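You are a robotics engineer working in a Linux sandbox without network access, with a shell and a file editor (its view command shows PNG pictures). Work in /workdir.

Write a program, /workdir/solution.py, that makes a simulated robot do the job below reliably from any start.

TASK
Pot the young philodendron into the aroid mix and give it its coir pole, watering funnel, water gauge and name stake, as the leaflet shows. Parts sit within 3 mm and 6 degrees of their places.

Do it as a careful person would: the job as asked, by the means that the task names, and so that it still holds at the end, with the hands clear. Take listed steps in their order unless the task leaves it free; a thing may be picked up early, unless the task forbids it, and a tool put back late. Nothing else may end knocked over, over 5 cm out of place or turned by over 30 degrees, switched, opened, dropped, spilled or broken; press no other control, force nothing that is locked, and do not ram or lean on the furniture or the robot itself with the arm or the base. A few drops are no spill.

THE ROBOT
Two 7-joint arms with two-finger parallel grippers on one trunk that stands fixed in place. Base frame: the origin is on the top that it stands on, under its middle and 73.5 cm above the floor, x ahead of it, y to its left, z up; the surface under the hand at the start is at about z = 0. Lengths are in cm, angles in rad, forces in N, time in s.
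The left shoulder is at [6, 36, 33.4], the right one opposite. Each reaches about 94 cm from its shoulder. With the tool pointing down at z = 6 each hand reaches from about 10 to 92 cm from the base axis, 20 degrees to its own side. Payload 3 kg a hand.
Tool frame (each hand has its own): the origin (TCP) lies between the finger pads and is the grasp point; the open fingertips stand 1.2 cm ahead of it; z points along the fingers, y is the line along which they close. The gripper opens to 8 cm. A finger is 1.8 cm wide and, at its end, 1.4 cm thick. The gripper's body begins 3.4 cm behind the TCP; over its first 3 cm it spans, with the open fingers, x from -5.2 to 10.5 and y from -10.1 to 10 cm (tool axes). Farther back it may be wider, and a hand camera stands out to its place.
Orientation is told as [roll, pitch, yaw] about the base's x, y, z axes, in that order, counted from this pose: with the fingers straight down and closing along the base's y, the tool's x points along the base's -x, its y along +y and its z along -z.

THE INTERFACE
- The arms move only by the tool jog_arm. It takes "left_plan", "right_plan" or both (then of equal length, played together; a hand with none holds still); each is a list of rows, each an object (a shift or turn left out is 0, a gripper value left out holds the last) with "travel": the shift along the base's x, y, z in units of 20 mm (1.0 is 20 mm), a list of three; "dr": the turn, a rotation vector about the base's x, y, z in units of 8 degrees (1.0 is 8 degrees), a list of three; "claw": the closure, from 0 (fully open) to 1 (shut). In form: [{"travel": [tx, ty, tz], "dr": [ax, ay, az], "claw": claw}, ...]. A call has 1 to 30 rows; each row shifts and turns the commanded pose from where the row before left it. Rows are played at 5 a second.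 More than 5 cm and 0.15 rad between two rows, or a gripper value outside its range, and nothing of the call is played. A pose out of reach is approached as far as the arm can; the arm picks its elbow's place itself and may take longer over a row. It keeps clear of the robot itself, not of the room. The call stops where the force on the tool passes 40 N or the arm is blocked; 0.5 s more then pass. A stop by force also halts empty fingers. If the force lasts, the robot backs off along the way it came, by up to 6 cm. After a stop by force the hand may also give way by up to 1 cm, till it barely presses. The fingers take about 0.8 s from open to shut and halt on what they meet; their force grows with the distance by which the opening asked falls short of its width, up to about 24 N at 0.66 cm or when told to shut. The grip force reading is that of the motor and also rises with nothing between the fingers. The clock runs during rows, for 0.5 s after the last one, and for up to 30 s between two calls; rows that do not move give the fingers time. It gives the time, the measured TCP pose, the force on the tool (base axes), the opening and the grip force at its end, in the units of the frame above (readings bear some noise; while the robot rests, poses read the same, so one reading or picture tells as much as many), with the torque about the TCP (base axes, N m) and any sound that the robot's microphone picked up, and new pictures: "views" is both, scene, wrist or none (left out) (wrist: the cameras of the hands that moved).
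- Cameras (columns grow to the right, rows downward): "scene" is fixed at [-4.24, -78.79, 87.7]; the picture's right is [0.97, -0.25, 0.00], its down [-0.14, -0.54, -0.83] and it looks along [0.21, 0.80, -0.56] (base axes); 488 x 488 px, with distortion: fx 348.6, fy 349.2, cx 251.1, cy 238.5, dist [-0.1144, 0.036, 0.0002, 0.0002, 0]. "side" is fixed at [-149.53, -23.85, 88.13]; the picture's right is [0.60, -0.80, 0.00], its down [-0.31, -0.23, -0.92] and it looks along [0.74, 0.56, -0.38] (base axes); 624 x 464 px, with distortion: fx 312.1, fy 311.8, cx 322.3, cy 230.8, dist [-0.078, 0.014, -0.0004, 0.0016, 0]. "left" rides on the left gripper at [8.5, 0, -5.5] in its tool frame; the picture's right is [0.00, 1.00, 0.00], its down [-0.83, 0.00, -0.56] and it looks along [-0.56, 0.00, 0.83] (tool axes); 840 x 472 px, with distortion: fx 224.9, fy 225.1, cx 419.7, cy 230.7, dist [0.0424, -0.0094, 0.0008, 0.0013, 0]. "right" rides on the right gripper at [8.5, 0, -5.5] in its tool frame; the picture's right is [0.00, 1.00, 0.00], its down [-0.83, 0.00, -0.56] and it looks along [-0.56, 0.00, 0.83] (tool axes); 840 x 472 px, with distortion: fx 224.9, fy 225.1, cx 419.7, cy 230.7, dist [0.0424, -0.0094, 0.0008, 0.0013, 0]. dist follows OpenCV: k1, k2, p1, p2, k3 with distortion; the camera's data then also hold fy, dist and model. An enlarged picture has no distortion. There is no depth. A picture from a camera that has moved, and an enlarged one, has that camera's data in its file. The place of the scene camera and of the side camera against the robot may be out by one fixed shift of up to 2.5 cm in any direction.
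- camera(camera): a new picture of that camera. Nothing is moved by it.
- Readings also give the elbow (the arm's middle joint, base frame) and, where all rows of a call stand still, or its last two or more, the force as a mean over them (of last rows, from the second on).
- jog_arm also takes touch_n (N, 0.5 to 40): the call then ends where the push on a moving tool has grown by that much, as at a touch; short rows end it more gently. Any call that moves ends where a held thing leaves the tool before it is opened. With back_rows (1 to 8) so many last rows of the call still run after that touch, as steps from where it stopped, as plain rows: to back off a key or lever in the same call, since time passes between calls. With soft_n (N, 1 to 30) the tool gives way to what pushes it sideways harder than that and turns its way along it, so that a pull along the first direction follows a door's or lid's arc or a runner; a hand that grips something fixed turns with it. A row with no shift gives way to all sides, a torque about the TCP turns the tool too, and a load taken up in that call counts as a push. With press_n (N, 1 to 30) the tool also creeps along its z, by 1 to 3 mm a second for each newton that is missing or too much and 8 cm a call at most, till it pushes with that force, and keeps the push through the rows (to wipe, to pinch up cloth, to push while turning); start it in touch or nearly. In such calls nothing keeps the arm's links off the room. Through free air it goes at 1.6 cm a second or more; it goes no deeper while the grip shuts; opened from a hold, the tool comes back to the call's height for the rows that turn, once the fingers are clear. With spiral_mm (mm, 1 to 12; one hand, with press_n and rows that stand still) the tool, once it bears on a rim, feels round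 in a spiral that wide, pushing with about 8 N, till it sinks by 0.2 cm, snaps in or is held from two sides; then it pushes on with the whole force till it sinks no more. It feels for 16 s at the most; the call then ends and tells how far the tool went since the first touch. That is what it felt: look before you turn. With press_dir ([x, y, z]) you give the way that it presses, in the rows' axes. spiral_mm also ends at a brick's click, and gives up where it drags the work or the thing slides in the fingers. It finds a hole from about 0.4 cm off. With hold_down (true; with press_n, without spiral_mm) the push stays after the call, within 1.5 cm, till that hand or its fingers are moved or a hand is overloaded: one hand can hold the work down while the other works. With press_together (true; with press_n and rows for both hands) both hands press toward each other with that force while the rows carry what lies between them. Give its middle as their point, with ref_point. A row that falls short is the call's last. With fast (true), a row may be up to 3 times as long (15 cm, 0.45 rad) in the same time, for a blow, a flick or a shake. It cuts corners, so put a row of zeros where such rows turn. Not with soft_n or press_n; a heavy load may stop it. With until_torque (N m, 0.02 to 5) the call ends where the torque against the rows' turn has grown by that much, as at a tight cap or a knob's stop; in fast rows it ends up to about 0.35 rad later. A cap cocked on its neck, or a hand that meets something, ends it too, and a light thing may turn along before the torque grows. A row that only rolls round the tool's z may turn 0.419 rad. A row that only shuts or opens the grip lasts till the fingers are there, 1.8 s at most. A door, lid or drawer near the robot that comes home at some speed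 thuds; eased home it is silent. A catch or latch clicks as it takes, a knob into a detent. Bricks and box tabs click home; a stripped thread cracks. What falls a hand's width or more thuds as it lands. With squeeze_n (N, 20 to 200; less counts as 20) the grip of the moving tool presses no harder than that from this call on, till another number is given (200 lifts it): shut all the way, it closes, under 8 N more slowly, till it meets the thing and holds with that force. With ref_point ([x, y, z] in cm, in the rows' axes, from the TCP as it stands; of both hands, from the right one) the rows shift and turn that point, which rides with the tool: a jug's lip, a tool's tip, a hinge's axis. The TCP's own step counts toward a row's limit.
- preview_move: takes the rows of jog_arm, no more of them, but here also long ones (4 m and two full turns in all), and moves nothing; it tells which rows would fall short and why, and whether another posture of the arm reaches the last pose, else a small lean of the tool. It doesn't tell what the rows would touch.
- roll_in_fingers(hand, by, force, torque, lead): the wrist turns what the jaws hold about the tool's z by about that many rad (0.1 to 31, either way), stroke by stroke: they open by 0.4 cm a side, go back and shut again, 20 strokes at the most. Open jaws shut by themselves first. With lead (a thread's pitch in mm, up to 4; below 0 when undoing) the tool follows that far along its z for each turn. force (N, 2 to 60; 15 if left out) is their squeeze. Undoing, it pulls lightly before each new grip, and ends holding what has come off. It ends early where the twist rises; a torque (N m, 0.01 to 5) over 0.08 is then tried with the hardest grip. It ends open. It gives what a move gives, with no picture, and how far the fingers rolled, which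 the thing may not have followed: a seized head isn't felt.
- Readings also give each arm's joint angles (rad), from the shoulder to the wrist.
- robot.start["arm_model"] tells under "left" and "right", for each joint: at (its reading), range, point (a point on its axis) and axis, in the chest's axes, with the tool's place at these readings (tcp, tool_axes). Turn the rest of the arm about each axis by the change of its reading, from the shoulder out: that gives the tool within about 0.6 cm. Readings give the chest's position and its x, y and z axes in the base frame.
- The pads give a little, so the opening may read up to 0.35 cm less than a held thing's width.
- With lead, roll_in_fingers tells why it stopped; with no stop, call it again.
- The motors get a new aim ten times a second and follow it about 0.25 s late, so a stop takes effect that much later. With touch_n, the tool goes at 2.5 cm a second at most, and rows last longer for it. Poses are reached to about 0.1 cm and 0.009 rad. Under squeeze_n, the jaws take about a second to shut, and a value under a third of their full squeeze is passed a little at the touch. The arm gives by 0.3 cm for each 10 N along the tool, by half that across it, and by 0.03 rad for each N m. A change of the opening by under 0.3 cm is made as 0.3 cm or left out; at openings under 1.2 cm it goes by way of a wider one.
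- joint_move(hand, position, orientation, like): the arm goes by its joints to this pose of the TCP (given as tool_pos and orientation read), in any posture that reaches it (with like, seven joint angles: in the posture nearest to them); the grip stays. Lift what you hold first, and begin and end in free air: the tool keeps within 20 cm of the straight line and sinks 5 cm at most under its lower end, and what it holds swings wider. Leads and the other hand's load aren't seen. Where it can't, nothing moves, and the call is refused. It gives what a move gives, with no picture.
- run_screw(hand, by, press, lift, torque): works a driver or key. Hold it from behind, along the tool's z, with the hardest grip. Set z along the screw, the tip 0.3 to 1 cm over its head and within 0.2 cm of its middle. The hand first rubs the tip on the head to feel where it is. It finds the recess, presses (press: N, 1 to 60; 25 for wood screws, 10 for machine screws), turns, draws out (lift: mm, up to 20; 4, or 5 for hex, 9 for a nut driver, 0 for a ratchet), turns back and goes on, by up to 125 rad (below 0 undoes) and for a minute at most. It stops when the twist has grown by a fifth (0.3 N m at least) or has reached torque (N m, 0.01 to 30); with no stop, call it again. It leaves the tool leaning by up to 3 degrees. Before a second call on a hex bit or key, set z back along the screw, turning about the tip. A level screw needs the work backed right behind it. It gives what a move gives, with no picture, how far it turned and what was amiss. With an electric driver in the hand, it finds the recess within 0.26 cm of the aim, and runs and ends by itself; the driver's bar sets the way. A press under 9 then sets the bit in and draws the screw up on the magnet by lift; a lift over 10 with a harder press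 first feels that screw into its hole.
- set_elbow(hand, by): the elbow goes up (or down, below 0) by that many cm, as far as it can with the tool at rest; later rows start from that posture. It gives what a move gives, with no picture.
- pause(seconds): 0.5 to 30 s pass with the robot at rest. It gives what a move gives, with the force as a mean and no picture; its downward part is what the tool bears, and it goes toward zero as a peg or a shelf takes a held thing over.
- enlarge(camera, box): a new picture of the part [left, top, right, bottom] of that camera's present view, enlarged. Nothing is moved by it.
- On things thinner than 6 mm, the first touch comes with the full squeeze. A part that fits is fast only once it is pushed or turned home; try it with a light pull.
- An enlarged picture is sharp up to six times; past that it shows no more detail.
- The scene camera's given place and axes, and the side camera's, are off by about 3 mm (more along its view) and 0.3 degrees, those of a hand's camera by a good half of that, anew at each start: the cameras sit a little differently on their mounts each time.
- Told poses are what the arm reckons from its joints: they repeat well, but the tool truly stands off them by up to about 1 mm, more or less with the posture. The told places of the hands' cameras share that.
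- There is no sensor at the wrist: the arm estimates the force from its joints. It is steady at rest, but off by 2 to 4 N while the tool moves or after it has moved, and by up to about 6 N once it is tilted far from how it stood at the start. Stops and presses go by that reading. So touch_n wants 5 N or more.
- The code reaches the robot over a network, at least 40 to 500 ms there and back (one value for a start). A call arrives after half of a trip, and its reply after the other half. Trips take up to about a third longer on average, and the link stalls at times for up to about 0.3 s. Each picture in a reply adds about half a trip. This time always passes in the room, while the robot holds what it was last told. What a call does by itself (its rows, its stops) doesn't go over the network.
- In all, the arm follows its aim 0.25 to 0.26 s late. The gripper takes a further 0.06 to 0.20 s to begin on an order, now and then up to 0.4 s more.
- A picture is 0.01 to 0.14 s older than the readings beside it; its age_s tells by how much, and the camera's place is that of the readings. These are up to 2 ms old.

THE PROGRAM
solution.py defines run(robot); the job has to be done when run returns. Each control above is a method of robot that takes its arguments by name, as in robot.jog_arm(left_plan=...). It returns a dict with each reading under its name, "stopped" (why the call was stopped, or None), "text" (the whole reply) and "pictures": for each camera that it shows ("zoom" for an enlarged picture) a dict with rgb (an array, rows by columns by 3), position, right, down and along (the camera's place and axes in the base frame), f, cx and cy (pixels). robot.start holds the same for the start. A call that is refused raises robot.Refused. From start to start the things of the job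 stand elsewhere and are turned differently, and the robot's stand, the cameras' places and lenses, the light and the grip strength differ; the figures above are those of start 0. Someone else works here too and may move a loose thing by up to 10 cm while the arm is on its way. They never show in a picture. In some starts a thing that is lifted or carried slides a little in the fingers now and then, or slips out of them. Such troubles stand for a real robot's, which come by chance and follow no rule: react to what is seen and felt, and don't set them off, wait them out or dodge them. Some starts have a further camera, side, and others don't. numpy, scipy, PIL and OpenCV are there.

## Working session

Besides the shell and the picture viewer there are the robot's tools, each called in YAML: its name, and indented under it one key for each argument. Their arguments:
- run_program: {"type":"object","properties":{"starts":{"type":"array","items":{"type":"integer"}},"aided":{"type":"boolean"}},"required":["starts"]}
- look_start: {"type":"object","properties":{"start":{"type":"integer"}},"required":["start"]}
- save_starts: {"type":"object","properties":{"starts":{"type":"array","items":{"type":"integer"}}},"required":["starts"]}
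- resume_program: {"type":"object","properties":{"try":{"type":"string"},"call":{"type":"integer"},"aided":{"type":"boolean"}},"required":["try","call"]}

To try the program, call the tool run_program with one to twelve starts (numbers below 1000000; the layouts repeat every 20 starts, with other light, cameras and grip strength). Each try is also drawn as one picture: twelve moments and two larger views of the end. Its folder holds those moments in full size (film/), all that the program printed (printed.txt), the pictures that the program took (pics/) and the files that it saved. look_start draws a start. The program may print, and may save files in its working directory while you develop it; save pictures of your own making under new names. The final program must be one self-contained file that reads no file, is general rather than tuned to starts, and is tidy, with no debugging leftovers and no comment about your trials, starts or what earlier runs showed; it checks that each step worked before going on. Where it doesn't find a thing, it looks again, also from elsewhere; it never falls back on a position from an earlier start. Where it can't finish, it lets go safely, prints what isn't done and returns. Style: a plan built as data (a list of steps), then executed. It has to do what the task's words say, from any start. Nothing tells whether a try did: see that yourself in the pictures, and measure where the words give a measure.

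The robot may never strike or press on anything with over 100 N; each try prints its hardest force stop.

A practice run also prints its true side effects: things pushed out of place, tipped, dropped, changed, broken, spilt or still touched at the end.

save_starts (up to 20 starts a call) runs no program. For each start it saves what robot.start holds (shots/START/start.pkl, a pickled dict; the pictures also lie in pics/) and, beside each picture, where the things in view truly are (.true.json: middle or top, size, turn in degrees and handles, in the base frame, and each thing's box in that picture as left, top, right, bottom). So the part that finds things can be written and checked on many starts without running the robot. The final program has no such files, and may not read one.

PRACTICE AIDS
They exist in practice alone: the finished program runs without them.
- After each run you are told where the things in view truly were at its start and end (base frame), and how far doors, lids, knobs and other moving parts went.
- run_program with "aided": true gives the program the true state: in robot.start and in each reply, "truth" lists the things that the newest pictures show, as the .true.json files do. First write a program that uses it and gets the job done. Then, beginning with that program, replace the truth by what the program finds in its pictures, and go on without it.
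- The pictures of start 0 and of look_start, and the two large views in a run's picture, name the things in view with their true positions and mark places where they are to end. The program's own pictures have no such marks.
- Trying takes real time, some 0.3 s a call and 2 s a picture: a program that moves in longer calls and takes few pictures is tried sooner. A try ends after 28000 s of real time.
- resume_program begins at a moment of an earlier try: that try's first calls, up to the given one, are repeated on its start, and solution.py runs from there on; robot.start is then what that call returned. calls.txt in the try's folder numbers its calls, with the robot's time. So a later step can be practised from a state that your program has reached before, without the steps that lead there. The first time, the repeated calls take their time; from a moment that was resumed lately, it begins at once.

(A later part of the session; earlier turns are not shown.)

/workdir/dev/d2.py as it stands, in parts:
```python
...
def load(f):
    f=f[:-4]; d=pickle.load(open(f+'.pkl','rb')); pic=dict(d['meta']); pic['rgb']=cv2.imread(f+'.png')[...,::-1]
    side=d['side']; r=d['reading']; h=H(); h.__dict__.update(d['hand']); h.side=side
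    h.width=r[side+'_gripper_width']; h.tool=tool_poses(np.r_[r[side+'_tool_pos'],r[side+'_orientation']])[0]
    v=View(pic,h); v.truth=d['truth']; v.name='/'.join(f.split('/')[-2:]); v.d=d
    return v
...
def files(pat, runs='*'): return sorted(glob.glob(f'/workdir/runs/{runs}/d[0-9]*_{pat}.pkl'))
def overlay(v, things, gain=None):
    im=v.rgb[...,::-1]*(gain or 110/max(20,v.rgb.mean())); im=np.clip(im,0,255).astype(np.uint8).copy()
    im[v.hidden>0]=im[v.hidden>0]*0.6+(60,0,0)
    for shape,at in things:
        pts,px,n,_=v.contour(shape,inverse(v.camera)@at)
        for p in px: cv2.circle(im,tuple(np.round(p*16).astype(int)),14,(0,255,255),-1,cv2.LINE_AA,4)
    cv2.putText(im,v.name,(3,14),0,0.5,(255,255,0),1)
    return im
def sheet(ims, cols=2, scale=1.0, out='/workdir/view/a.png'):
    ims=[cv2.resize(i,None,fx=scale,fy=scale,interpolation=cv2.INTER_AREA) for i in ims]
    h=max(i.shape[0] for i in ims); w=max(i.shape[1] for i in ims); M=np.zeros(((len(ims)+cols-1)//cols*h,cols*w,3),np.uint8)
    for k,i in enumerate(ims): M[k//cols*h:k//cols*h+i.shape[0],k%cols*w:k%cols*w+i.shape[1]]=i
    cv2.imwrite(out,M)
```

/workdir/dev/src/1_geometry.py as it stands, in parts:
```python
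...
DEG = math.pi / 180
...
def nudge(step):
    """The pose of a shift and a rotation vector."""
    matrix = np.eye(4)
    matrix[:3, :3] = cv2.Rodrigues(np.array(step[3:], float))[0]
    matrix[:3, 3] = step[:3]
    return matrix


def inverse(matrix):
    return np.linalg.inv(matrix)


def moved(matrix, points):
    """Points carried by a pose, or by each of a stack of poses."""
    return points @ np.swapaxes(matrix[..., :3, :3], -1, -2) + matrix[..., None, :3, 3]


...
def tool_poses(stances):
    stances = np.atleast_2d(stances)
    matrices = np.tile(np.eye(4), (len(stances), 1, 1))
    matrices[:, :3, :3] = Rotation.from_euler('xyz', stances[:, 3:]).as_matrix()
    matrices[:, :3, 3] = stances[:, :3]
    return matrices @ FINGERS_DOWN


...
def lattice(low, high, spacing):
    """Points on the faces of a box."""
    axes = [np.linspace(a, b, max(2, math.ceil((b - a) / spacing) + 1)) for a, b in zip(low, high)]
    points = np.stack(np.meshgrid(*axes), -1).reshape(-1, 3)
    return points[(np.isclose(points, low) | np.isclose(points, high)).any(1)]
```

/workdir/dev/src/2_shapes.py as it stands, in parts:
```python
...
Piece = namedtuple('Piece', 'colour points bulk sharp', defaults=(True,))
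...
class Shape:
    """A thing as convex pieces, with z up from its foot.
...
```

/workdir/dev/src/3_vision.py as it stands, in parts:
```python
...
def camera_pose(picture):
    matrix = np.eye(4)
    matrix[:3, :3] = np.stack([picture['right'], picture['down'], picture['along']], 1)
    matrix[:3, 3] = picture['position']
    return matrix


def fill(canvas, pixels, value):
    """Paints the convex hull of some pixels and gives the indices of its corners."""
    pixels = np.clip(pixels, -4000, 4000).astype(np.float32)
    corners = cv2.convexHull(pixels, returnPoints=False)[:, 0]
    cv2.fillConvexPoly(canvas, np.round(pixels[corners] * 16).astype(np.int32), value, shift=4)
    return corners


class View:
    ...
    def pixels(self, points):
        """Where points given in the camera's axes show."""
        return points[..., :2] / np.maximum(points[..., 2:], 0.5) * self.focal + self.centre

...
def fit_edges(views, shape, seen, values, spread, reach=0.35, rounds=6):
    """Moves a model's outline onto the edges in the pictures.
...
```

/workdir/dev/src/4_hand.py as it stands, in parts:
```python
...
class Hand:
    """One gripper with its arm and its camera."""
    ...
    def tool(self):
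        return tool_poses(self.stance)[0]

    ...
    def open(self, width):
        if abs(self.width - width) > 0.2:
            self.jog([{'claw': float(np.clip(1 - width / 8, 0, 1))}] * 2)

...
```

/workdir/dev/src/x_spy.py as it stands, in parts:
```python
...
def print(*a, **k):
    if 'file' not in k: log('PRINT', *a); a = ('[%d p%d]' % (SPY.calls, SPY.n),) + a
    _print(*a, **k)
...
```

```bash
cd /workdir; grep -E "calibrated|confirm|SIGHT|PRINT" runs/022_start11/log.txt | cut -c1-220 | head -90; ls runs/022_start11 | head -80
```

```text
[9 p1] calibrated True [0.11 0.02 0.01]
[12 p2]     confirm planter 0.54 [29.89  3.44  0.89] tilt 0
[12 p2]     confirm philodendron 0.46 [29.43 23.02  0.89] tilt 0
[12 p2]     confirm pole section 0.55 [ 27.62 -13.74   0.89] tilt 0
[12 p2]     confirm pole section 0.50 [ 29.61 -32.21   0.89] tilt 0
[12 p2]     confirm pole section 0.07 [ 5.82 -0.34 -0.01] tilt 0
[12 p2]     confirm pole section 0.06 [11.84 42.51 -0.01] tilt 0
[12 p2]     confirm pole section 0.08 [37.92 33.04  0.89] tilt 0
[12 p2]     confirm pole section 0.09 [ 47.49 -18.28  -0.01] tilt 0
[12 p2]     confirm funnel 0.52 [ 47.33 -21.83   0.89] tilt 0
[12 p2]     confirm funnel 0.13 [54.19 -7.78 -0.01] tilt 0
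[12 p2]     confirm drilled block 0.18 [38.11 33.87  0.89] tilt 0
[12 p2]     confirm drilled block 0.17 [24.08 33.46  0.89] tilt 0
[12 p2]     confirm stake holder 0.59 [37.68 33.47  0.89] tilt 0
[12 p2]     confirm stake holder 0.22 [24.31 33.78  0.89] tilt 0
[12 p2]     confirm water gauge 0.39 [40.73 39.61  0.89] tilt 0
[12 p2]     confirm water gauge 0.07 [58.16 16.5  -0.01] tilt 0
[12 p2]     confirm water gauge 0.17 [51.1   8.87 -0.01] tilt 0
[12 p2]     confirm name stake 0.40 [37.69 33.44  1.29] tilt 2
[16 p3]     confirm philodendron 0.43 [29.52 23.05  0.89] tilt 0
[16 p3]     confirm pole section 0.55 [44.49  3.63  0.89] tilt 0
[16 p3]     confirm pole section 0.02 [54.04 36.95 -0.01] tilt 0
[16 p3]     confirm pole section 0.03 [13.48 42.03 -0.01] tilt 0
[16 p3]     confirm pole section 0.06 [25.64 33.44  0.89] tilt 0
[16 p3]     confirm drilled block 0.12 [38.03 33.19  0.89] tilt 0
[16 p3]     confirm drilled block 0.68 [24.82 33.41  0.89] tilt 0
[16 p3]     confirm stake holder 0.72 [37.8  33.47  0.89] tilt 0
[16 p3]     confirm water gauge 0.38 [40.82 39.58  0.89] tilt 0
[16 p3]     confirm name stake 0.59 [37.84 33.47  1.29] tilt 2
[24 p4] calibrated True [0.11 0.08 0.11]
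[32 p6]     confirm philodendron 0.14 [29.33 23.33  0.86] tilt 0
[32 p6]     confirm philodendron 0.20 [29.28 23.42  0.86] tilt 0
[32 p6]     confirm philodendron 0.11 [29.29 23.11  0.88] tilt 0
[32 p6]     confirm philodendron 0.15 [29.3  23.32  0.87] tilt 0
[32 p6]     confirm philodendron 0.09 [29.32 23.15  0.88] tilt 0
[32 p6]     confirm philodendron 0.09 [29.44 23.04  0.88] tilt 0
[32 p6] SIGHT philodendron True [29.28 23.42  0.86] err [-0.38  0.37 -0.04] tilt 0.0/0 yaw -174.0/-175.0 
[35 p7]     confirm philodendron 0.19 [29.28 23.4   0.83] tilt 0
[35 p7]     confirm philodendron 0.19 [29.28 23.4   0.83] tilt 0
[35 p7]     confirm philodendron 0.16 [29.34 23.38  0.83] tilt 0
[35 p7]     confirm philodendron 0.19 [29.29 23.4   0.83] tilt 0
[35 p7]     confirm philodendron 0.12 [29.25 23.5   0.85] tilt 0
[35 p7]     confirm philodendron 0.11 [29.29 23.52  0.86] tilt 0
[35 p7] SIGHT philodendron True [29.28 23.4   0.83] err [-0.39  0.36 -0.07] tilt 0.0/0 yaw -173.8/-175.0 
[38 p8]     confirm philodendron 0.18 [29.32 23.33  0.8 ] tilt 0
[38 p8]     confirm philodendron 0.18 [29.32 23.33  0.8 ] tilt 0
[38 p8]     confirm philodendron 0.18 [29.3  23.47  0.8 ] tilt 0
[38 p8]     confirm philodendron 0.18 [29.32 23.48  0.8 ] tilt 0
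[38 p8]     confirm philodendron 0.18 [29.3  23.48  0.8 ] tilt 0
[38 p8]     confirm philodendron 0.13 [29.33 23.48  0.82] tilt 0
[38 p8] SIGHT philodendron True [29.32 23.33  0.8 ] err [-0.36  0.28 -0.1 ] tilt 0.0/0 yaw -173.5/-175.0 
[48 p10]     confirm planter 0.13 [29.97  3.47  0.9 ] tilt 0
[48 p10]     confirm planter 0.28 [29.53  3.28  0.73] tilt 0
[48 p10] SIGHT planter True [29.53  3.28  0.73] err [-0.37 -0.22 -0.17] tilt 0.0/0 yaw -90.1/-90.0 
[59 p12]     confirm philodendron 0.17 [26.38  3.46  6.29] tilt 1
[59 p12]     confirm philodendron 0.16 [26.35  3.37  6.06] tilt 1
[59 p12]     confirm philodendron 0.42 [26.42  3.36  6.09] tilt 0
[59 p12]     confirm philodendron 0.13 [26.39  3.4   6.09] tilt 0
[59 p12]     confirm philodendron 0.42 [26.42  3.36  6.09] tilt 0
[59 p12]     confirm philodendron 0.14 [26.39  3.38  6.01] tilt 0
[59 p12] SIGHT philodendron True [26.42  3.36  6.09] err [-0.33 -0.28 -0.42] tilt 0.2/0 yaw -99.8/-100.0 misfit 2.43
[69 p13]     confirm philodendron 0.11 [26.5   3.37  6.32] tilt 0
[69 p13]     confirm philodendron 0.25 [26.63  3.62  6.09] tilt 0
[69 p13]     confirm philodendron 0.20 [26.5   3.56  6.09] tilt 0
[69 p13]     confirm philodendron 0.11 [26.43  3.42  6.08] tilt 0
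[69 p13]     confirm philodendron 0.13 [26.42  3.35  6.1 ] tilt 0
[69 p13]     confirm philodendron 0.10 [26.45  3.42  6.08] tilt 0
[69 p13] SIGHT philodendron True [26.63  3.62  6.09] err [-0.14 -0.05 -0.41] tilt 0.2/0 yaw -98.5/-100.0 misfit 2.11
[72 p14]     confirm philodendron 0.09 [26.36  3.33  6.33] tilt 0
[72 p14]     confirm philodendron 0.27 [26.58  3.66  6.09] tilt 0
[72 p14]     confirm philodendron 0.27 [26.58  3.65  6.08] tilt 0
[72 p14]     confirm philodendron 0.20 [26.72  3.66  6.1 ] tilt 0
[72 p14]     confirm philodendron 0.16 [26.67  3.62  6.09] tilt 0
[72 p14]     confirm philodendron 0.14 [26.69  3.74  6.08] tilt 0
[72 p14] SIGHT philodendron True [26.58  3.66  6.09] err [-0.15  0.07 -0.42] tilt 0.2/0 yaw -101.2/-100.0 misfit 2.79
[75 p15]     confirm philodendron 0.10 [26.43  3.33  6.32] tilt 0
[75 p15]     confirm philodendron 0.32 [26.74  3.65  6.15] tilt 0
[75 p15]     confirm philodendron 0.27 [26.72  3.61  6.13] tilt 0
[75 p15]     confirm philodendron 0.32 [26.74  3.65  6.15] tilt 0
[75 p15]     confirm philodendron 0.17 [26.58  3.62  6.08] tilt 0
[75 p15]     confirm philodendron 0.17 [26.58  3.69  6.09] tilt 0
[75 p15] SIGHT philodendron True [26.74  3.65  6.15] err [-0.01  0.02 -0.25] tilt 0.2/0 yaw -100.0/-100.0 misfit 2.47
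[85 p17]     confirm planter 0.15 [29.54  3.21  0.72] tilt 0
[85 p17]     confirm planter 0.66 [29.9   3.58  0.81] tilt 0
[85 p17] SIGHT planter True [29.9   3.58  0.81] err [ 0.    0.08 -0.09] tilt 0.0/0 yaw -89.7/-90.0 
[96 p19]     confirm philodendron 0.42 [26.86  3.53  6.46] tilt 0
[96 p19]     confirm philodendron 0.42 [26.86  3.53  6.46] tilt 0
[96 p19]     confirm philodendron 0.15 [26.72  3.43  6.41] tilt 0
[96 p19]     confirm philodendron 0.42 [26.86  3.53  6.46] tilt 0
[96 p19]     confirm philodendron 0.15 [26.75  3.36  6.45] tilt 1
calls.txt
d001_pads_left.pkl
d001_pads_left.png
d002_survey_left.pkl
d002_survey_left.png
d003_survey_left.pkl
d003_survey_left.png
d004_pads_right.pkl
d004_pads_right.png
d005_survey_right.pkl
d005_survey_right.png
d006_sight_philodendron.pkl
d006_sight_philodendron.png
d007_sight_philodendron.pkl
d007_sight_philodendron.png
d008_sight_philodendron.pkl
d008_sight_philodendron.png
d009_held_philodendron.pkl
d009_held_philodendron.png
d010_base_planter.pkl
d010_base_planter.png
d011_held_philodendron.pkl
d011_held_philodendron.png
d012_sight_philodendron.pkl
d012_sight_philodendron.png
d013_sight_philodendron.pkl
d013_sight_philodendron.png
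d014_sight_philodendron.pkl
d014_sight_philodendron.png
d015_sight_philodendron.pkl
d015_sight_philodendron.png
d016_held_philodendron.pkl
d016_held_philodendron.png
d017_base_planter.pkl
d017_base_planter.png
d018_held_philodendron.pkl
d018_held_philodendron.png
d019_sight_philodendron.pkl
d019_sight_philodendron.png
d020_survey_left.pkl
d020_survey_left.png
d021_sight_gauge.pkl
d021_sight_gauge.png
d022_sight_gauge.pkl
d022_sight_gauge.png
d023_sight_gauge.pkl
d023_sight_gauge.png
d024_held_gauge.pkl
d024_held_gauge.png
d025_survey_left.pkl
d025_survey_left.png
d026_sight_gauge.pkl
d026_sight_gauge.png
d027_sight_gauge.pkl
d027_sight_gauge.png
d028_sight_gauge.pkl
d028_sight_gauge.png
d029_held_gauge.pkl
d029_held_gauge.png
d030_base_planter.pkl
d030_base_planter.png
d031_held_gauge.pkl
d031_held_gauge.png
d032_sight_gauge.pkl
d032_sight_gauge.png
d033_survey_left.pkl
d033_survey_left.png
d034_survey_right.pkl
d034_survey_right.png
d035_survey_left.pkl
d035_survey_left.png
d036_sight_stake.pkl
d036_sight_stake.png
d037_sight_stake.pkl
d037_sight_stake.png
d038_sight_stake.pkl
d038_sight_stake.png
d039_held_stake.pkl
d039_held_stake.png
d040_base_planter.pkl
```

```bash
cd /workdir; cat dev/t_cal.py; cat > dev/t_pad2.py <<'EOF'
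exec(open('/workdir/dev/d2.py').read())
def cal(v, reach=0.6):
    h=v.hand
    face = Hand.PAD_FACE + (0, h.width / 2, 0)
    pads = Shape('pads', [Piece('pad', face * (1, side, 1), None) for side in (-1, 1)])
    v.hidden[:] = 0
    for side in (-1, 1):
        bumps = lattice((0.8, -0.4, -1), (0.9, 0.4, 1.6), 9) + (0, side * h.width / 2, 0)
        fill(v.hidden, v.pixels(moved(inverse(h.mount), bumps)), 1)
    fit = fit_edges([v], pads, lambda values, _: inverse(h.mount @ nudge(values)), np.zeros(6), [0.17] * 3 + [0.003] * 3, reach=reach, rounds=7)
    return pads, fit
if __name__=='__main__':
  ims=[]
  for f in files('pads_*','022*')+files('pads_*','021*'):
    v=load(f); pads,fit=cal(v); print(v.name, v.hand.width, '%.2f'%fit.support, fit.values[:3], fit.values[3:]/DEG, v.rgb.shape, v.focal, v.d['meta'].get('age_s'))
    if 'start11' in f or '022_start10' in f:
        v.hand.correction=nudge(fit.values)
        ims.append(overlay(v,[(pads,v.hand.tool)]))
  sheet(ims,2,1.0)
EOF
python dev/t_pad2.py
```

```text
exec(open('/workdir/dev/data.py').read())
ims=[]
runs=sorted({f.split('/')[-2] for f in files('calib_left')})
for run in runs:
    for side in ('left','right'):
        if (run,side) in CAL and len(sys.argv)>1: continue
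        hand_of(run,side).correction=np.eye(4)
        V=[load(f) for f in files('calib_'+side,run)]
        if not V: continue
        at=true(V[0],PLANTER)[0][0]
        def seen(x,v): return inverse(v.told@nudge(x[4:]))@pose(*x[:3],yaw=x[3])
        t0=time.time()
        fit=fit_edges(V,PLANTER,seen,np.r_[at[:3,3],heading(at),np.zeros(6)],[.5,.5,.1,.1,.3,.3,.3,.005,.005,.005],reach=0.6,rounds=8)
        x=fit.values
        print(run,side,'planter',x[:3]-at[:3,3],'%.2f'%((x[3]-heading(at))/DEG),'mount',x[4:7],x[7:]/DEG,'sup %.2f'%fit.support,'%.1fs'%(time.time()-t0))
        CAL.setdefault((run,side),{}).update(mount=x[4:],planter=x[:4])
        if len(ims)<4: ims+=[overlay(V[k],PLANTER,seen(x,V[k])) for k in (1,3)]
pickle.dump(CAL,open('/workdir/dev/cal.pkl','wb'))
if ims: sheet(ims)
022_start10/d001_pads_left 6.01 0.84 [0.09 0.23 0.5 ] [-0.02  0.   -0.06] (475, 840, 3) 749.9 0.044
022_start10/d004_pads_right 6.01 0.85 [-0.02 -0.06  0.29] [0.01 0.   0.02] (475, 840, 3) 741.6 0.04
022_start11/d001_pads_left 6.0 0.82 [0.11 0.02 0.01] [-0.02  0.04  0.06] (475, 840, 3) 747.2 0.102
022_start11/d004_pads_right 6.0 0.63 [0.11 0.08 0.11] [0.02 0.03 0.01] (475, 840, 3) 738.7 0.083
022_start12/d001_pads_left 5.98 0.86 [-0.06 -0.25  0.2 ] [ 0.06 -0.04 -0.07] (475, 840, 3) 753.0 0.043
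022_start12/d004_pads_right 5.98 0.87 [ 0.03 -0.09 -0.27] [-0.   -0.01 -0.06] (475, 840, 3) 736.0 0.042
022_start3/d001_pads_left 6.0 0.85 [ 0.11 -0.04  0.36] [0.02 0.05 0.09] (475, 840, 3) 746.9 0.016
022_start3/d003_pads_right 6.0 0.83 [-0.15 -0.05 -0.02] [-0.   -0.01  0.05] (475, 840, 3) 741.6 0.037
022_start7/d001_pads_left 6.01 0.81 [-0.1   0.03  0.35] [ 0.01 -0.01  0.04] (475, 840, 3) 747.2 0.04
022_start7/d027_pads_right 6.01 0.86 [ 0.03  0.16 -0.02] [-0.02  0.01  0.  ] (475, 840, 3) 735.8 0.043
022_start9/d001_pads_left 6.01 0.83 [-0.14  0.03  0.06] [-0.01 -0.03 -0.  ] (475, 840, 3) 746.9 0.107
022_start9/d027_pads_right 6.01 0.87 [-0.07  0.16  0.1 ] [-0.02  0.02  0.07] (475, 840, 3) 741.6 0.093
021_start0/d001_pads_left 5.99 0.90 [-0.17 -0.12 -0.25] [ 0.   -0.04 -0.01] (475, 840, 3) 747.2 0.046
021_start0/d035_pads_right 5.99 0.84 [-0.11  0.16  0.07] [-0.03 -0.05 -0.08] (475, 840, 3) 735.8 0.035
021_start10/d001_pads_left 6.01 0.84 [0.09 0.23 0.5 ] [-0.02  0.   -0.06] (475, 840, 3) 749.9 0.031
021_start10/d011_pads_right 6.01 0.85 [-0.02 -0.06  0.29] [0.01 0.01 0.03] (475, 840, 3) 741.6 0.042
021_start3/d001_pads_left 6.0 0.85 [ 0.11 -0.04  0.36] [0.02 0.05 0.09] (475, 840, 3) 746.9 0.037
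021_start3/d003_pads_right 6.0 0.83 [-0.15 -0.05 -0.02] [-0.   -0.01  0.05] (475, 840, 3) 741.6 0.035
021_start7/d001_pads_left 6.01 0.82 [-0.1   0.04  0.34] [ 0.01 -0.01  0.03] (475, 840, 3) 747.2 0.04
021_start8/d001_pads_left 6.0 0.86 [ 0.13 -0.05  0.36] [0.02 0.04 0.05] (475, 840, 3) 749.9 0.032
021_start8/d032_pads_right 6.0 0.85 [-0.18  0.29 -0.05] [-0.06 -0.05 -0.06] (475, 840, 3) 738.7 0.047
021_start9/d001_pads_left 6.01 0.82 [-0.14  0.03  0.06] [-0.01 -0.03 -0.  ] (475, 840, 3) 746.9 0.09
021_start9/d041_pads_right 6.01 0.83 [-0.07  0.16  0.1 ] [-0.02  0.02  0.08] (475, 840, 3) 741.6 0.114
```

View /workdir/view/a.png

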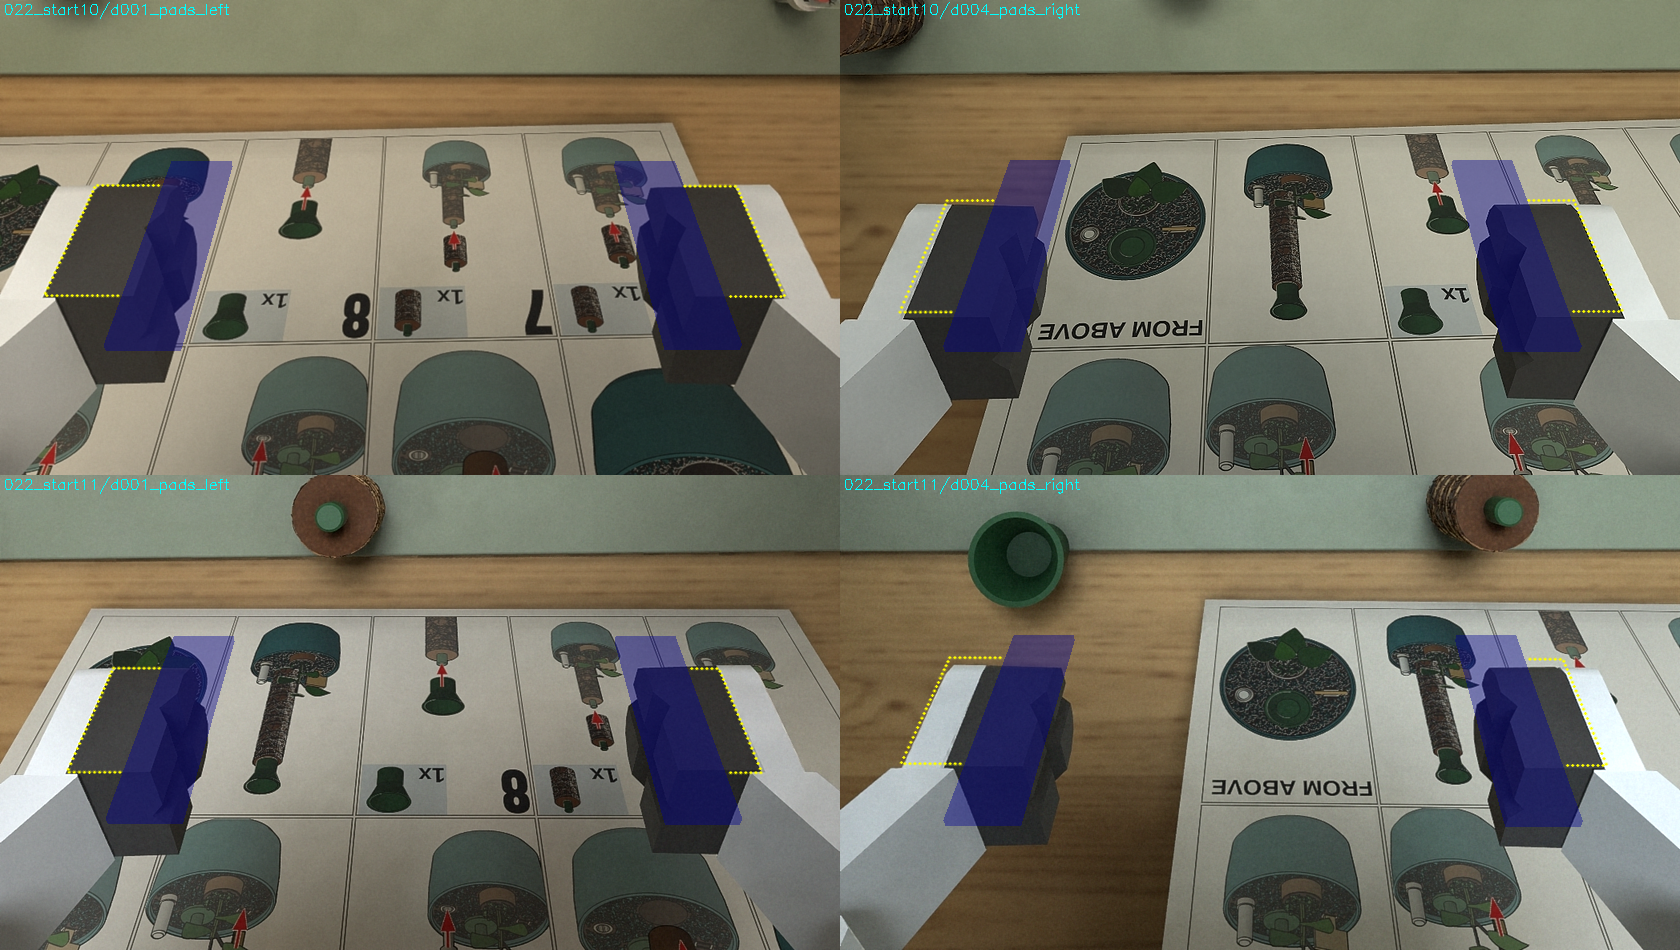

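```bash
cd /workdir; cat > dev/t_pad3.py <<'EOF'
exec(open('/workdir/dev/d2.py').read())
import itertools
def cal(v):
    h=v.hand
    face = Hand.PAD_FACE + (0, h.width / 2, 0)
    pads = Shape('pads', [Piece('pad', face * (1, side, 1), None) for side in (-1, 1)])
    v.hidden[:] = 0
    for side in (-1, 1):
        bumps = lattice((0.8, -0.4, -1), (0.9, 0.4, 1.6), 9) + (0, side * h.width / 2, 0)
        fill(v.hidden, v.pixels(moved(inverse(h.mount), bumps)), 1)
    seen=lambda values, _: inverse(h.mount @ nudge(values))
    fits=[fit_edges([v], pads, seen, np.r_[g,0,0,0], [0.2] * 3 + [0.003] * 3, reach=0.4, rounds=6) for g in [(0,0,0)]+list(itertools.product((-.3,.3),repeat=3))]
    best=max(fits,key=lambda f:f.support)
    return pads, best, fits
ims=[]
for f in files('pads_*','022*')+files('pads_*','021*')+files('pads_*','019*'):
    v=load(f); t0=time.time(); pads,fit,fits=cal(v); print(v.name, '%.2f'%fit.support, fit.values[:3], fit.values[3:]/DEG, np.array([f.support for f in fits]), 'told-vs-reading', (inverse(v.hand.tool@v.hand.mount)@v.told)[:3,3], '%.1f'%(time.time()-t0))
    if 'start11' in f or '022_start10' in f:
        v.hand.correction=nudge(fit.values)
        ims.append(overlay(v,[(pads,v.told@inverse(v.hand.mount))]))
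sheet(ims,2,1.0)
EOF
python dev/t_pad3.py
```

```text
022_start10/d001_pads_left 0.84 [0.1  0.24 0.51] [ 0.   -0.04 -0.04] [0.84 0.67 0.24 0.44 0.5  0.54 0.28 0.29 0.84] told-vs-reading [-0.01  0.01  0.02] 0.3
022_start10/d004_pads_right 0.86 [-0.01 -0.07  0.3 ] [-0.04 -0.03  0.03] [0.85 0.58 0.85 0.36 0.46 0.55 0.86 0.18 0.5 ] told-vs-reading [0.03 0.07 0.03] 0.3
022_start11/d001_pads_left 0.82 [0.11 0.02 0.01] [-0.02  0.04  0.06] [0.82 0.43 0.57 0.44 0.6  0.82 0.58 0.5  0.82] told-vs-reading [-0.    0.01  0.01] 0.3
022_start11/d004_pads_right 0.88 [-0.13 -0.12 -0.45] [-0.03  0.02 -0.03] [0.63 0.88 0.51 0.87 0.63 0.62 0.66 0.63 0.66] told-vs-reading [-0.    0.08  0.01] 0.3
022_start12/d001_pads_left 0.86 [-0.07 -0.25  0.2 ] [ 0.04 -0.04 -0.07] [0.86 0.45 0.86 0.26 0.27 0.46 0.61 0.35 0.43] told-vs-reading [ 0.01 -0.01  0.05] 0.3
022_start12/d004_pads_right 0.87 [ 0.03 -0.1  -0.27] [-0.03  0.02 -0.08] [0.87 0.87 0.52 0.27 0.37 0.87 0.63 0.6  0.62] told-vs-reading [-0.03  0.08  0.02] 0.3
022_start3/d001_pads_left 0.85 [ 0.12 -0.03  0.36] [0.03 0.01 0.11] [0.85 0.45 0.85 0.32 0.48 0.52 0.85 0.31 0.85] told-vs-reading [-0.01 -0.   -0.03] 0.3
022_start3/d003_pads_right 0.83 [-0.16 -0.06 -0.01] [-0.05  0.04  0.03] [0.83 0.5  0.83 0.47 0.83 0.56 0.66 0.22 0.65] told-vs-reading [-0.   0.1  0. ] 0.3
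022_start7/d001_pads_left 0.81 [-0.11  0.03  0.35] [-0.04  0.03  0.02] [0.81 0.38 0.81 0.41 0.81 0.63 0.32 0.34 0.61] told-vs-reading [ 0.02 -0.02  0.02] 0.3
022_start7/d027_pads_right 0.86 [ 0.03  0.16 -0.02] [-0.02  0.01  0.  ] [0.86 0.35 0.49 0.86 0.65 0.44 0.54 0.86 0.52] told-vs-reading [ 0.    0.12 -0.03] 0.3
022_start9/d001_pads_left 0.83 [-0.14  0.03  0.06] [-0.01 -0.03 -0.01] [0.83 0.57 0.83 0.44 0.46 0.34 0.26 0.27 0.59] told-vs-reading [-0.01  0.01 -0.03] 0.3
022_start9/d027_pads_right 0.87 [-0.07  0.16  0.1 ] [-0.01  0.02  0.07] [0.87 0.48 0.51 0.87 0.86 0.34 0.25 0.4  0.61] told-vs-reading [0.04 0.07 0.07] 0.3
021_start0/d001_pads_left 0.90 [-0.17 -0.12 -0.26] [ 0.   -0.03 -0.01] [0.9  0.9  0.57 0.43 0.43 0.51 0.54 0.53 0.46] told-vs-reading [-0.05  0.03 -0.05] 0.3
021_start0/d035_pads_right 0.85 [-0.12  0.17  0.06] [ 0.02 -0.01 -0.12] [0.85 0.5  0.55 0.85 0.84 0.34 0.08 0.39 0.6 ] told-vs-reading [-0.03  0.1   0.  ] 0.3
021_start10/d001_pads_left 0.85 [0.1  0.24 0.51] [ 0.   -0.04 -0.04] [0.84 0.67 0.27 0.45 0.49 0.56 0.29 0.26 0.85] told-vs-reading [-0.06 -0.02 -0.01] 0.3
021_start10/d011_pads_right 0.85 [-0.03 -0.07  0.3 ] [-0.04  0.04  0.  ] [0.85 0.55 0.85 0.28 0.47 0.57 0.85 0.13 0.5 ] told-vs-reading [0.01 0.1  0.03] 0.3
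021_start3/d001_pads_left 0.85 [ 0.12 -0.03  0.36] [0.03 0.01 0.11] [0.85 0.45 0.85 0.32 0.53 0.5  0.85 0.3  0.85] told-vs-reading [ 0.   -0.01 -0.02] 0.3
021_start3/d003_pads_right 0.83 [-0.16 -0.05 -0.02] [-0.03  0.03  0.02] [0.83 0.83 0.83 0.52 0.83 0.52 0.65 0.28 0.6 ] told-vs-reading [0.02 0.12 0.01] 0.3
021_start7/d001_pads_left 0.82 [-0.11  0.03  0.35] [-0.03  0.03  0.02] [0.81 0.48 0.82 0.43 0.47 0.61 0.31 0.35 0.39] told-vs-reading [ 0.02 -0.01 -0.01] 0.3
021_start8/d001_pads_left 0.86 [ 0.14 -0.06  0.36] [-0.03 -0.    0.06] [0.86 0.44 0.45 0.37 0.52 0.5  0.86 0.52 0.52] told-vs-reading [ 0.02  0.01 -0.01] 0.3
021_start8/d032_pads_right 0.86 [-0.19  0.3  -0.05] [ 0.   -0.01 -0.08] [0.85 0.34 0.38 0.86 0.85 0.24 0.2  0.51 0.57] told-vs-reading [-0.04  0.1   0.07] 0.3
021_start9/d001_pads_left 0.82 [-0.14  0.03  0.06] [-0.01 -0.03 -0.01] [0.82 0.61 0.82 0.4  0.47 0.34 0.29 0.27 0.61] told-vs-reading [-0.02  0.   -0.01] 0.3
021_start9/d041_pads_right 0.84 [-0.08  0.17  0.1 ] [0.03 0.06 0.05] [0.83 0.47 0.51 0.84 0.83 0.33 0.25 0.36 0.61] told-vs-reading [0.01 0.1  0.09] 0.3
019_start0/d001_pads_left 0.90 [-0.17 -0.12 -0.26] [ 0.   -0.03 -0.01] [0.9  0.9  0.58 0.41 0.42 0.49 0.54 0.51 0.45] told-vs-reading [-0.03  0.04 -0.06] 0.3
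019_start0/d026_pads_right 0.84 [-0.11  0.17  0.06] [-0.03 -0.05 -0.1 ] [0.84 0.4  0.55 0.84 0.55 0.34 0.26 0.31 0.66] told-vs-reading [-0.05  0.12  0.01] 0.3
019_start1/d001_pads_left 0.88 [-0.01  0.01  0.04] [0.   0.   0.02] [0.88 0.47 0.87 0.49 0.48 0.47 0.86 0.57 0.69] told-vs-reading [ 0.04 -0.01  0.01] 0.3
019_start1/d024_pads_right 0.86 [-0.06  0.31  0.29] [-0.01  0.05  0.04] [0.86 0.4  0.26 0.86 0.86 0.45 0.24 0.44 0.46] told-vs-reading [-0.02  0.05  0.05] 0.3
019_start3/d001_pads_left 0.85 [ 0.12 -0.03  0.36] [0.03 0.01 0.11] [0.85 0.45 0.84 0.33 0.53 0.51 0.85 0.3  0.85] told-vs-reading [-0.01  0.02 -0.04] 0.3
019_start3/d003_pads_right 0.83 [-0.16 -0.06 -0.01] [-0.05  0.04  0.03] [0.83 0.59 0.83 0.46 0.83 0.56 0.63 0.23 0.61] told-vs-reading [-0.01  0.1   0.01] 0.3
019_start4/d001_pads_left 0.87 [-0.18 -0.08 -0.17] [ 0.   -0.06 -0.07] [0.87 0.87 0.84 0.56 0.54 0.54 0.61 0.53 0.61] told-vs-reading [-0.03  0.02 -0.02] 0.3
019_start4/d024_pads_right 0.86 [ 0.1   0.24 -0.13] [ 0.   -0.04 -0.03] [0.86 0.32 0.21 0.86 0.53 0.35 0.4  0.86 0.47] told-vs-reading [-0.    0.09  0.05] 0.3
019_start5/d001_pads_left 0.83 [ 0.12 -0.12 -0.11] [ 0.    0.   -0.04] [0.83 0.56 0.41 0.48 0.34 0.83 0.68 0.42 0.52] told-vs-reading [-0.01  0.02  0.01] 0.3
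019_start5/d024_pads_right 0.87 [-0.01 -0.09  0.  ] [ 0.01 -0.02 -0.05] [0.87 0.47 0.86 0.57 0.61 0.49 0.59 0.56 0.58] told-vs-reading [0.07 0.09 0.  ] 0.3
019_start6/d001_pads_left 0.88 [ 0.16  0.   -0.41] [-0.04 -0.04 -0.05] [0.87 0.48 0.45 0.59 0.67 0.88 0.46 0.48 0.53] told-vs-reading [ 0.04 -0.   -0.02] 0.3
019_start6/d026_pads_right 0.88 [-0.01 -0.07 -0.02] [0.01 0.02 0.07] [0.88 0.5  0.86 0.18 0.59 0.48 0.64 0.67 0.61] told-vs-reading [ 0.01  0.1  -0.01] 0.3
```

View /workdir/view/a.png

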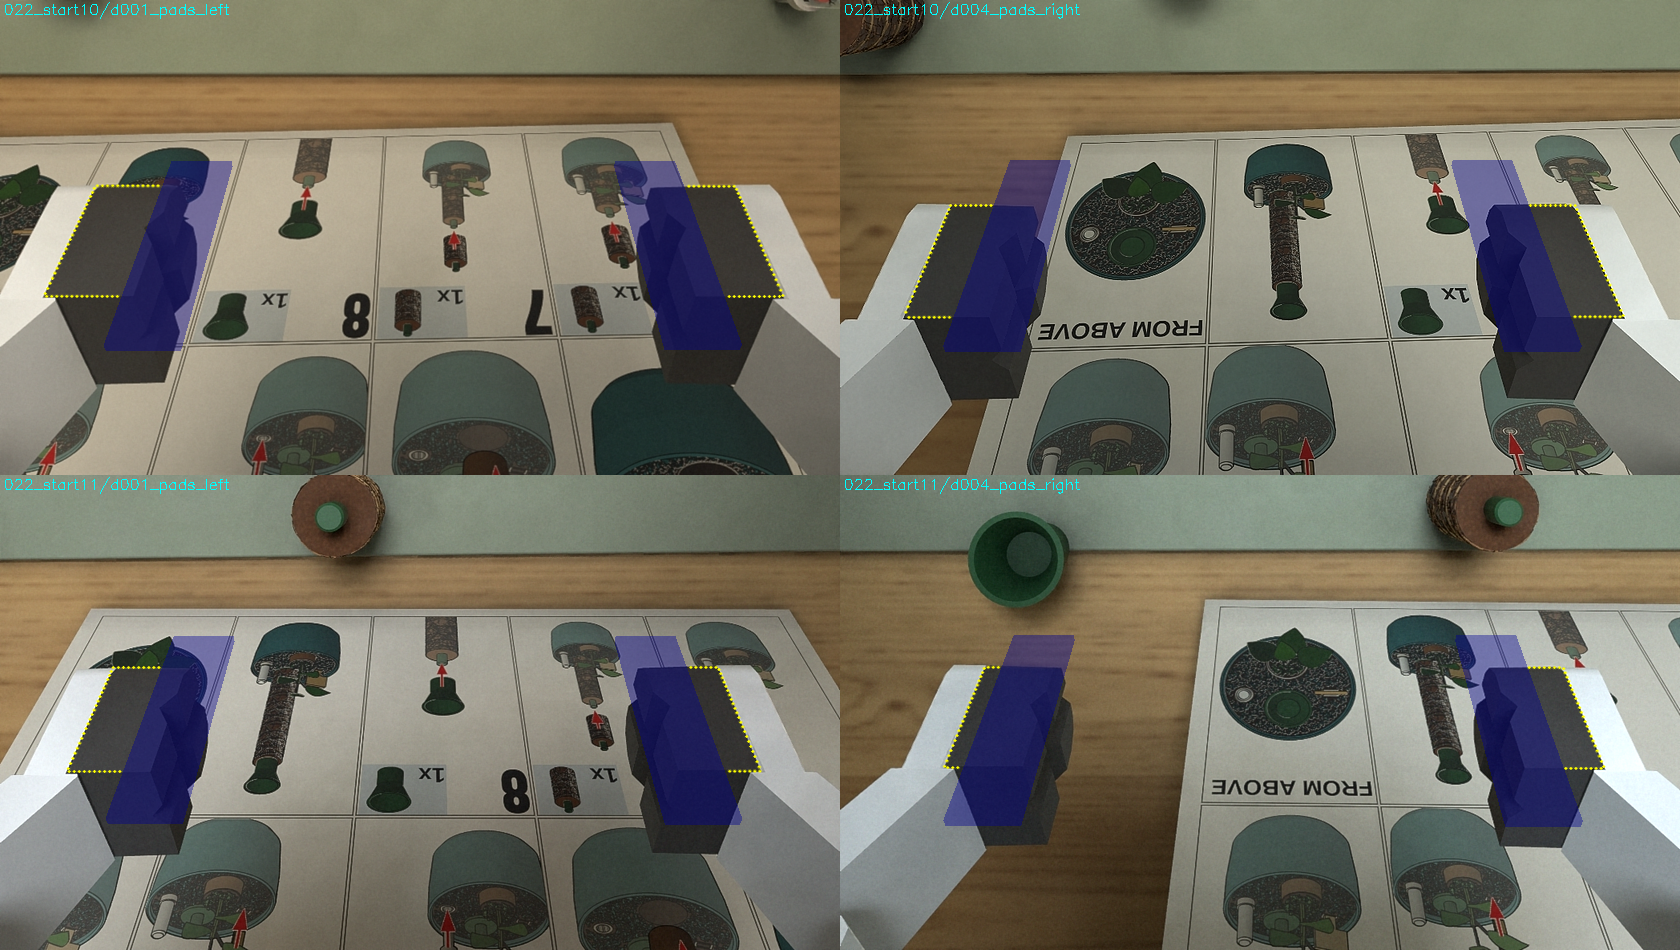

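```bash
cd /workdir; cat > dev/t_mount.py <<'EOF'
exec(open('/workdir/dev/d2.py').read())
for run in ('022_start11','022_start9','022_start12'):
    out={'left':[],'right':[]}; M={}
    for f in files('*',run):
        d=pickle.load(open(f,'rb')); side=d['side']; r=d['reading']
        tool=tool_poses(np.r_[r[side+'_tool_pos'],r[side+'_orientation']])[0]
        m=inverse(tool)@camera_pose(d['meta']); M[side]=d['hand']['mount']
        out[side].append(np.r_[m[:3,3], Rotation.from_matrix(M[side][:3,:3].T@m[:3,:3]).as_rotvec()/DEG])
    np.set_printoptions(precision=3)
    for s in out: print(run,s,len(out[s]),'mount',M[s][:3,3],'mean',np.mean(out[s],0),'sd',np.std(out[s],0))
print(d['meta'], d['reading'].keys())
EOF
python dev/t_mount.py; cat start0/pics/000_right.json; cat start0/pics/000_left.json
```

```text
022_start11 left 51 mount [ 8.491  0.027 -5.503] mean [ 8.503  0.008 -5.5    0.041 -0.016 -0.071] sd [0.015 0.014 0.016 0.055 0.045 0.036]
022_start11 right 67 mount [ 8.51   0.087 -5.34 ] mean [ 8.426  0.043 -5.377  0.011  0.022 -0.04 ] sd [0.023 0.044 0.022 0.051 0.065 0.042]
022_start9 left 27 mount [ 8.51  0.02 -5.49] mean [ 8.51   0.003 -5.493  0.039 -0.012  0.048] sd [0.014 0.021 0.022 0.072 0.05  0.033]
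022_start9 right 34 mount [ 8.61  0.   -5.34] mean [ 8.522  0.027 -5.332  0.028 -0.038 -0.022] sd [0.032 0.043 0.017 0.052 0.052 0.034]
022_start12 left 28 mount [ 8.54  0.   -5.54] mean [ 8.51  -0.003 -5.496 -0.05  -0.054 -0.061] sd [0.013 0.014 0.014 0.045 0.061 0.038]
022_start12 right 39 mount [ 8.459 -0.053 -5.357] mean [ 8.397 -0.058 -5.379 -0.078 -0.052 -0.024] sd [0.04  0.031 0.037 0.06  0.043 0.044]
{'position': array([ 31.14, -16.61,  53.18]), 'right': array([-0.005,  1.   ,  0.003]), 'down': array([1.   , 0.005, 0.004]), 'along': array([ 0.004,  0.004, -1.   ]), 'f': 726.5, 'cx': -128.6, 'cy': 223.7, 'age_s': 0.039} dict_keys(['stopped', 'text', 'time', 'left_tool_pos', 'left_orientation', 'left_force', 'left_mean force', 'left_ft_torque', 'left_gripper_width', 'left_grasp_force', 'left_joint angles', 'left_elbow', 'right_tool_pos', 'right_orientation', 'right_force', 'right_mean force', 'right_ft_torque', 'right_gripper_width', 'right_grasp_force', 'right_joint angles', 'right_elbow', 'chest position', 'chest axes'])
{"position": [46.82, -18.14, 43.19], "right": [-0.0019, 1.0, 0.0017], "down": [0.8264, 0.0006, 0.5631], "along": [0.5631, 0.0024, -0.8264], "f": 224.9, "cx": 419.7, "cy": 230.7, "fy": 225.1, "dist": [0.0424, -0.0094, 0.0008, 0.0013, 0], "model": "radial", "age_s": 0.052}{"position": [47.38, 18.94, 34.41], "right": [-0.002, 1.0, 0.0004], "down": [0.8259, 0.0014, 0.5639], "along": [0.5639, 0.0015, -0.8259], "f": 224.9, "cx": 419.7, "cy": 230.7, "fy": 225.1, "dist": [0.0424, -0.0094, 0.0008, 0.0013, 0], "model": "radial", "age_s": 0.045}
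```

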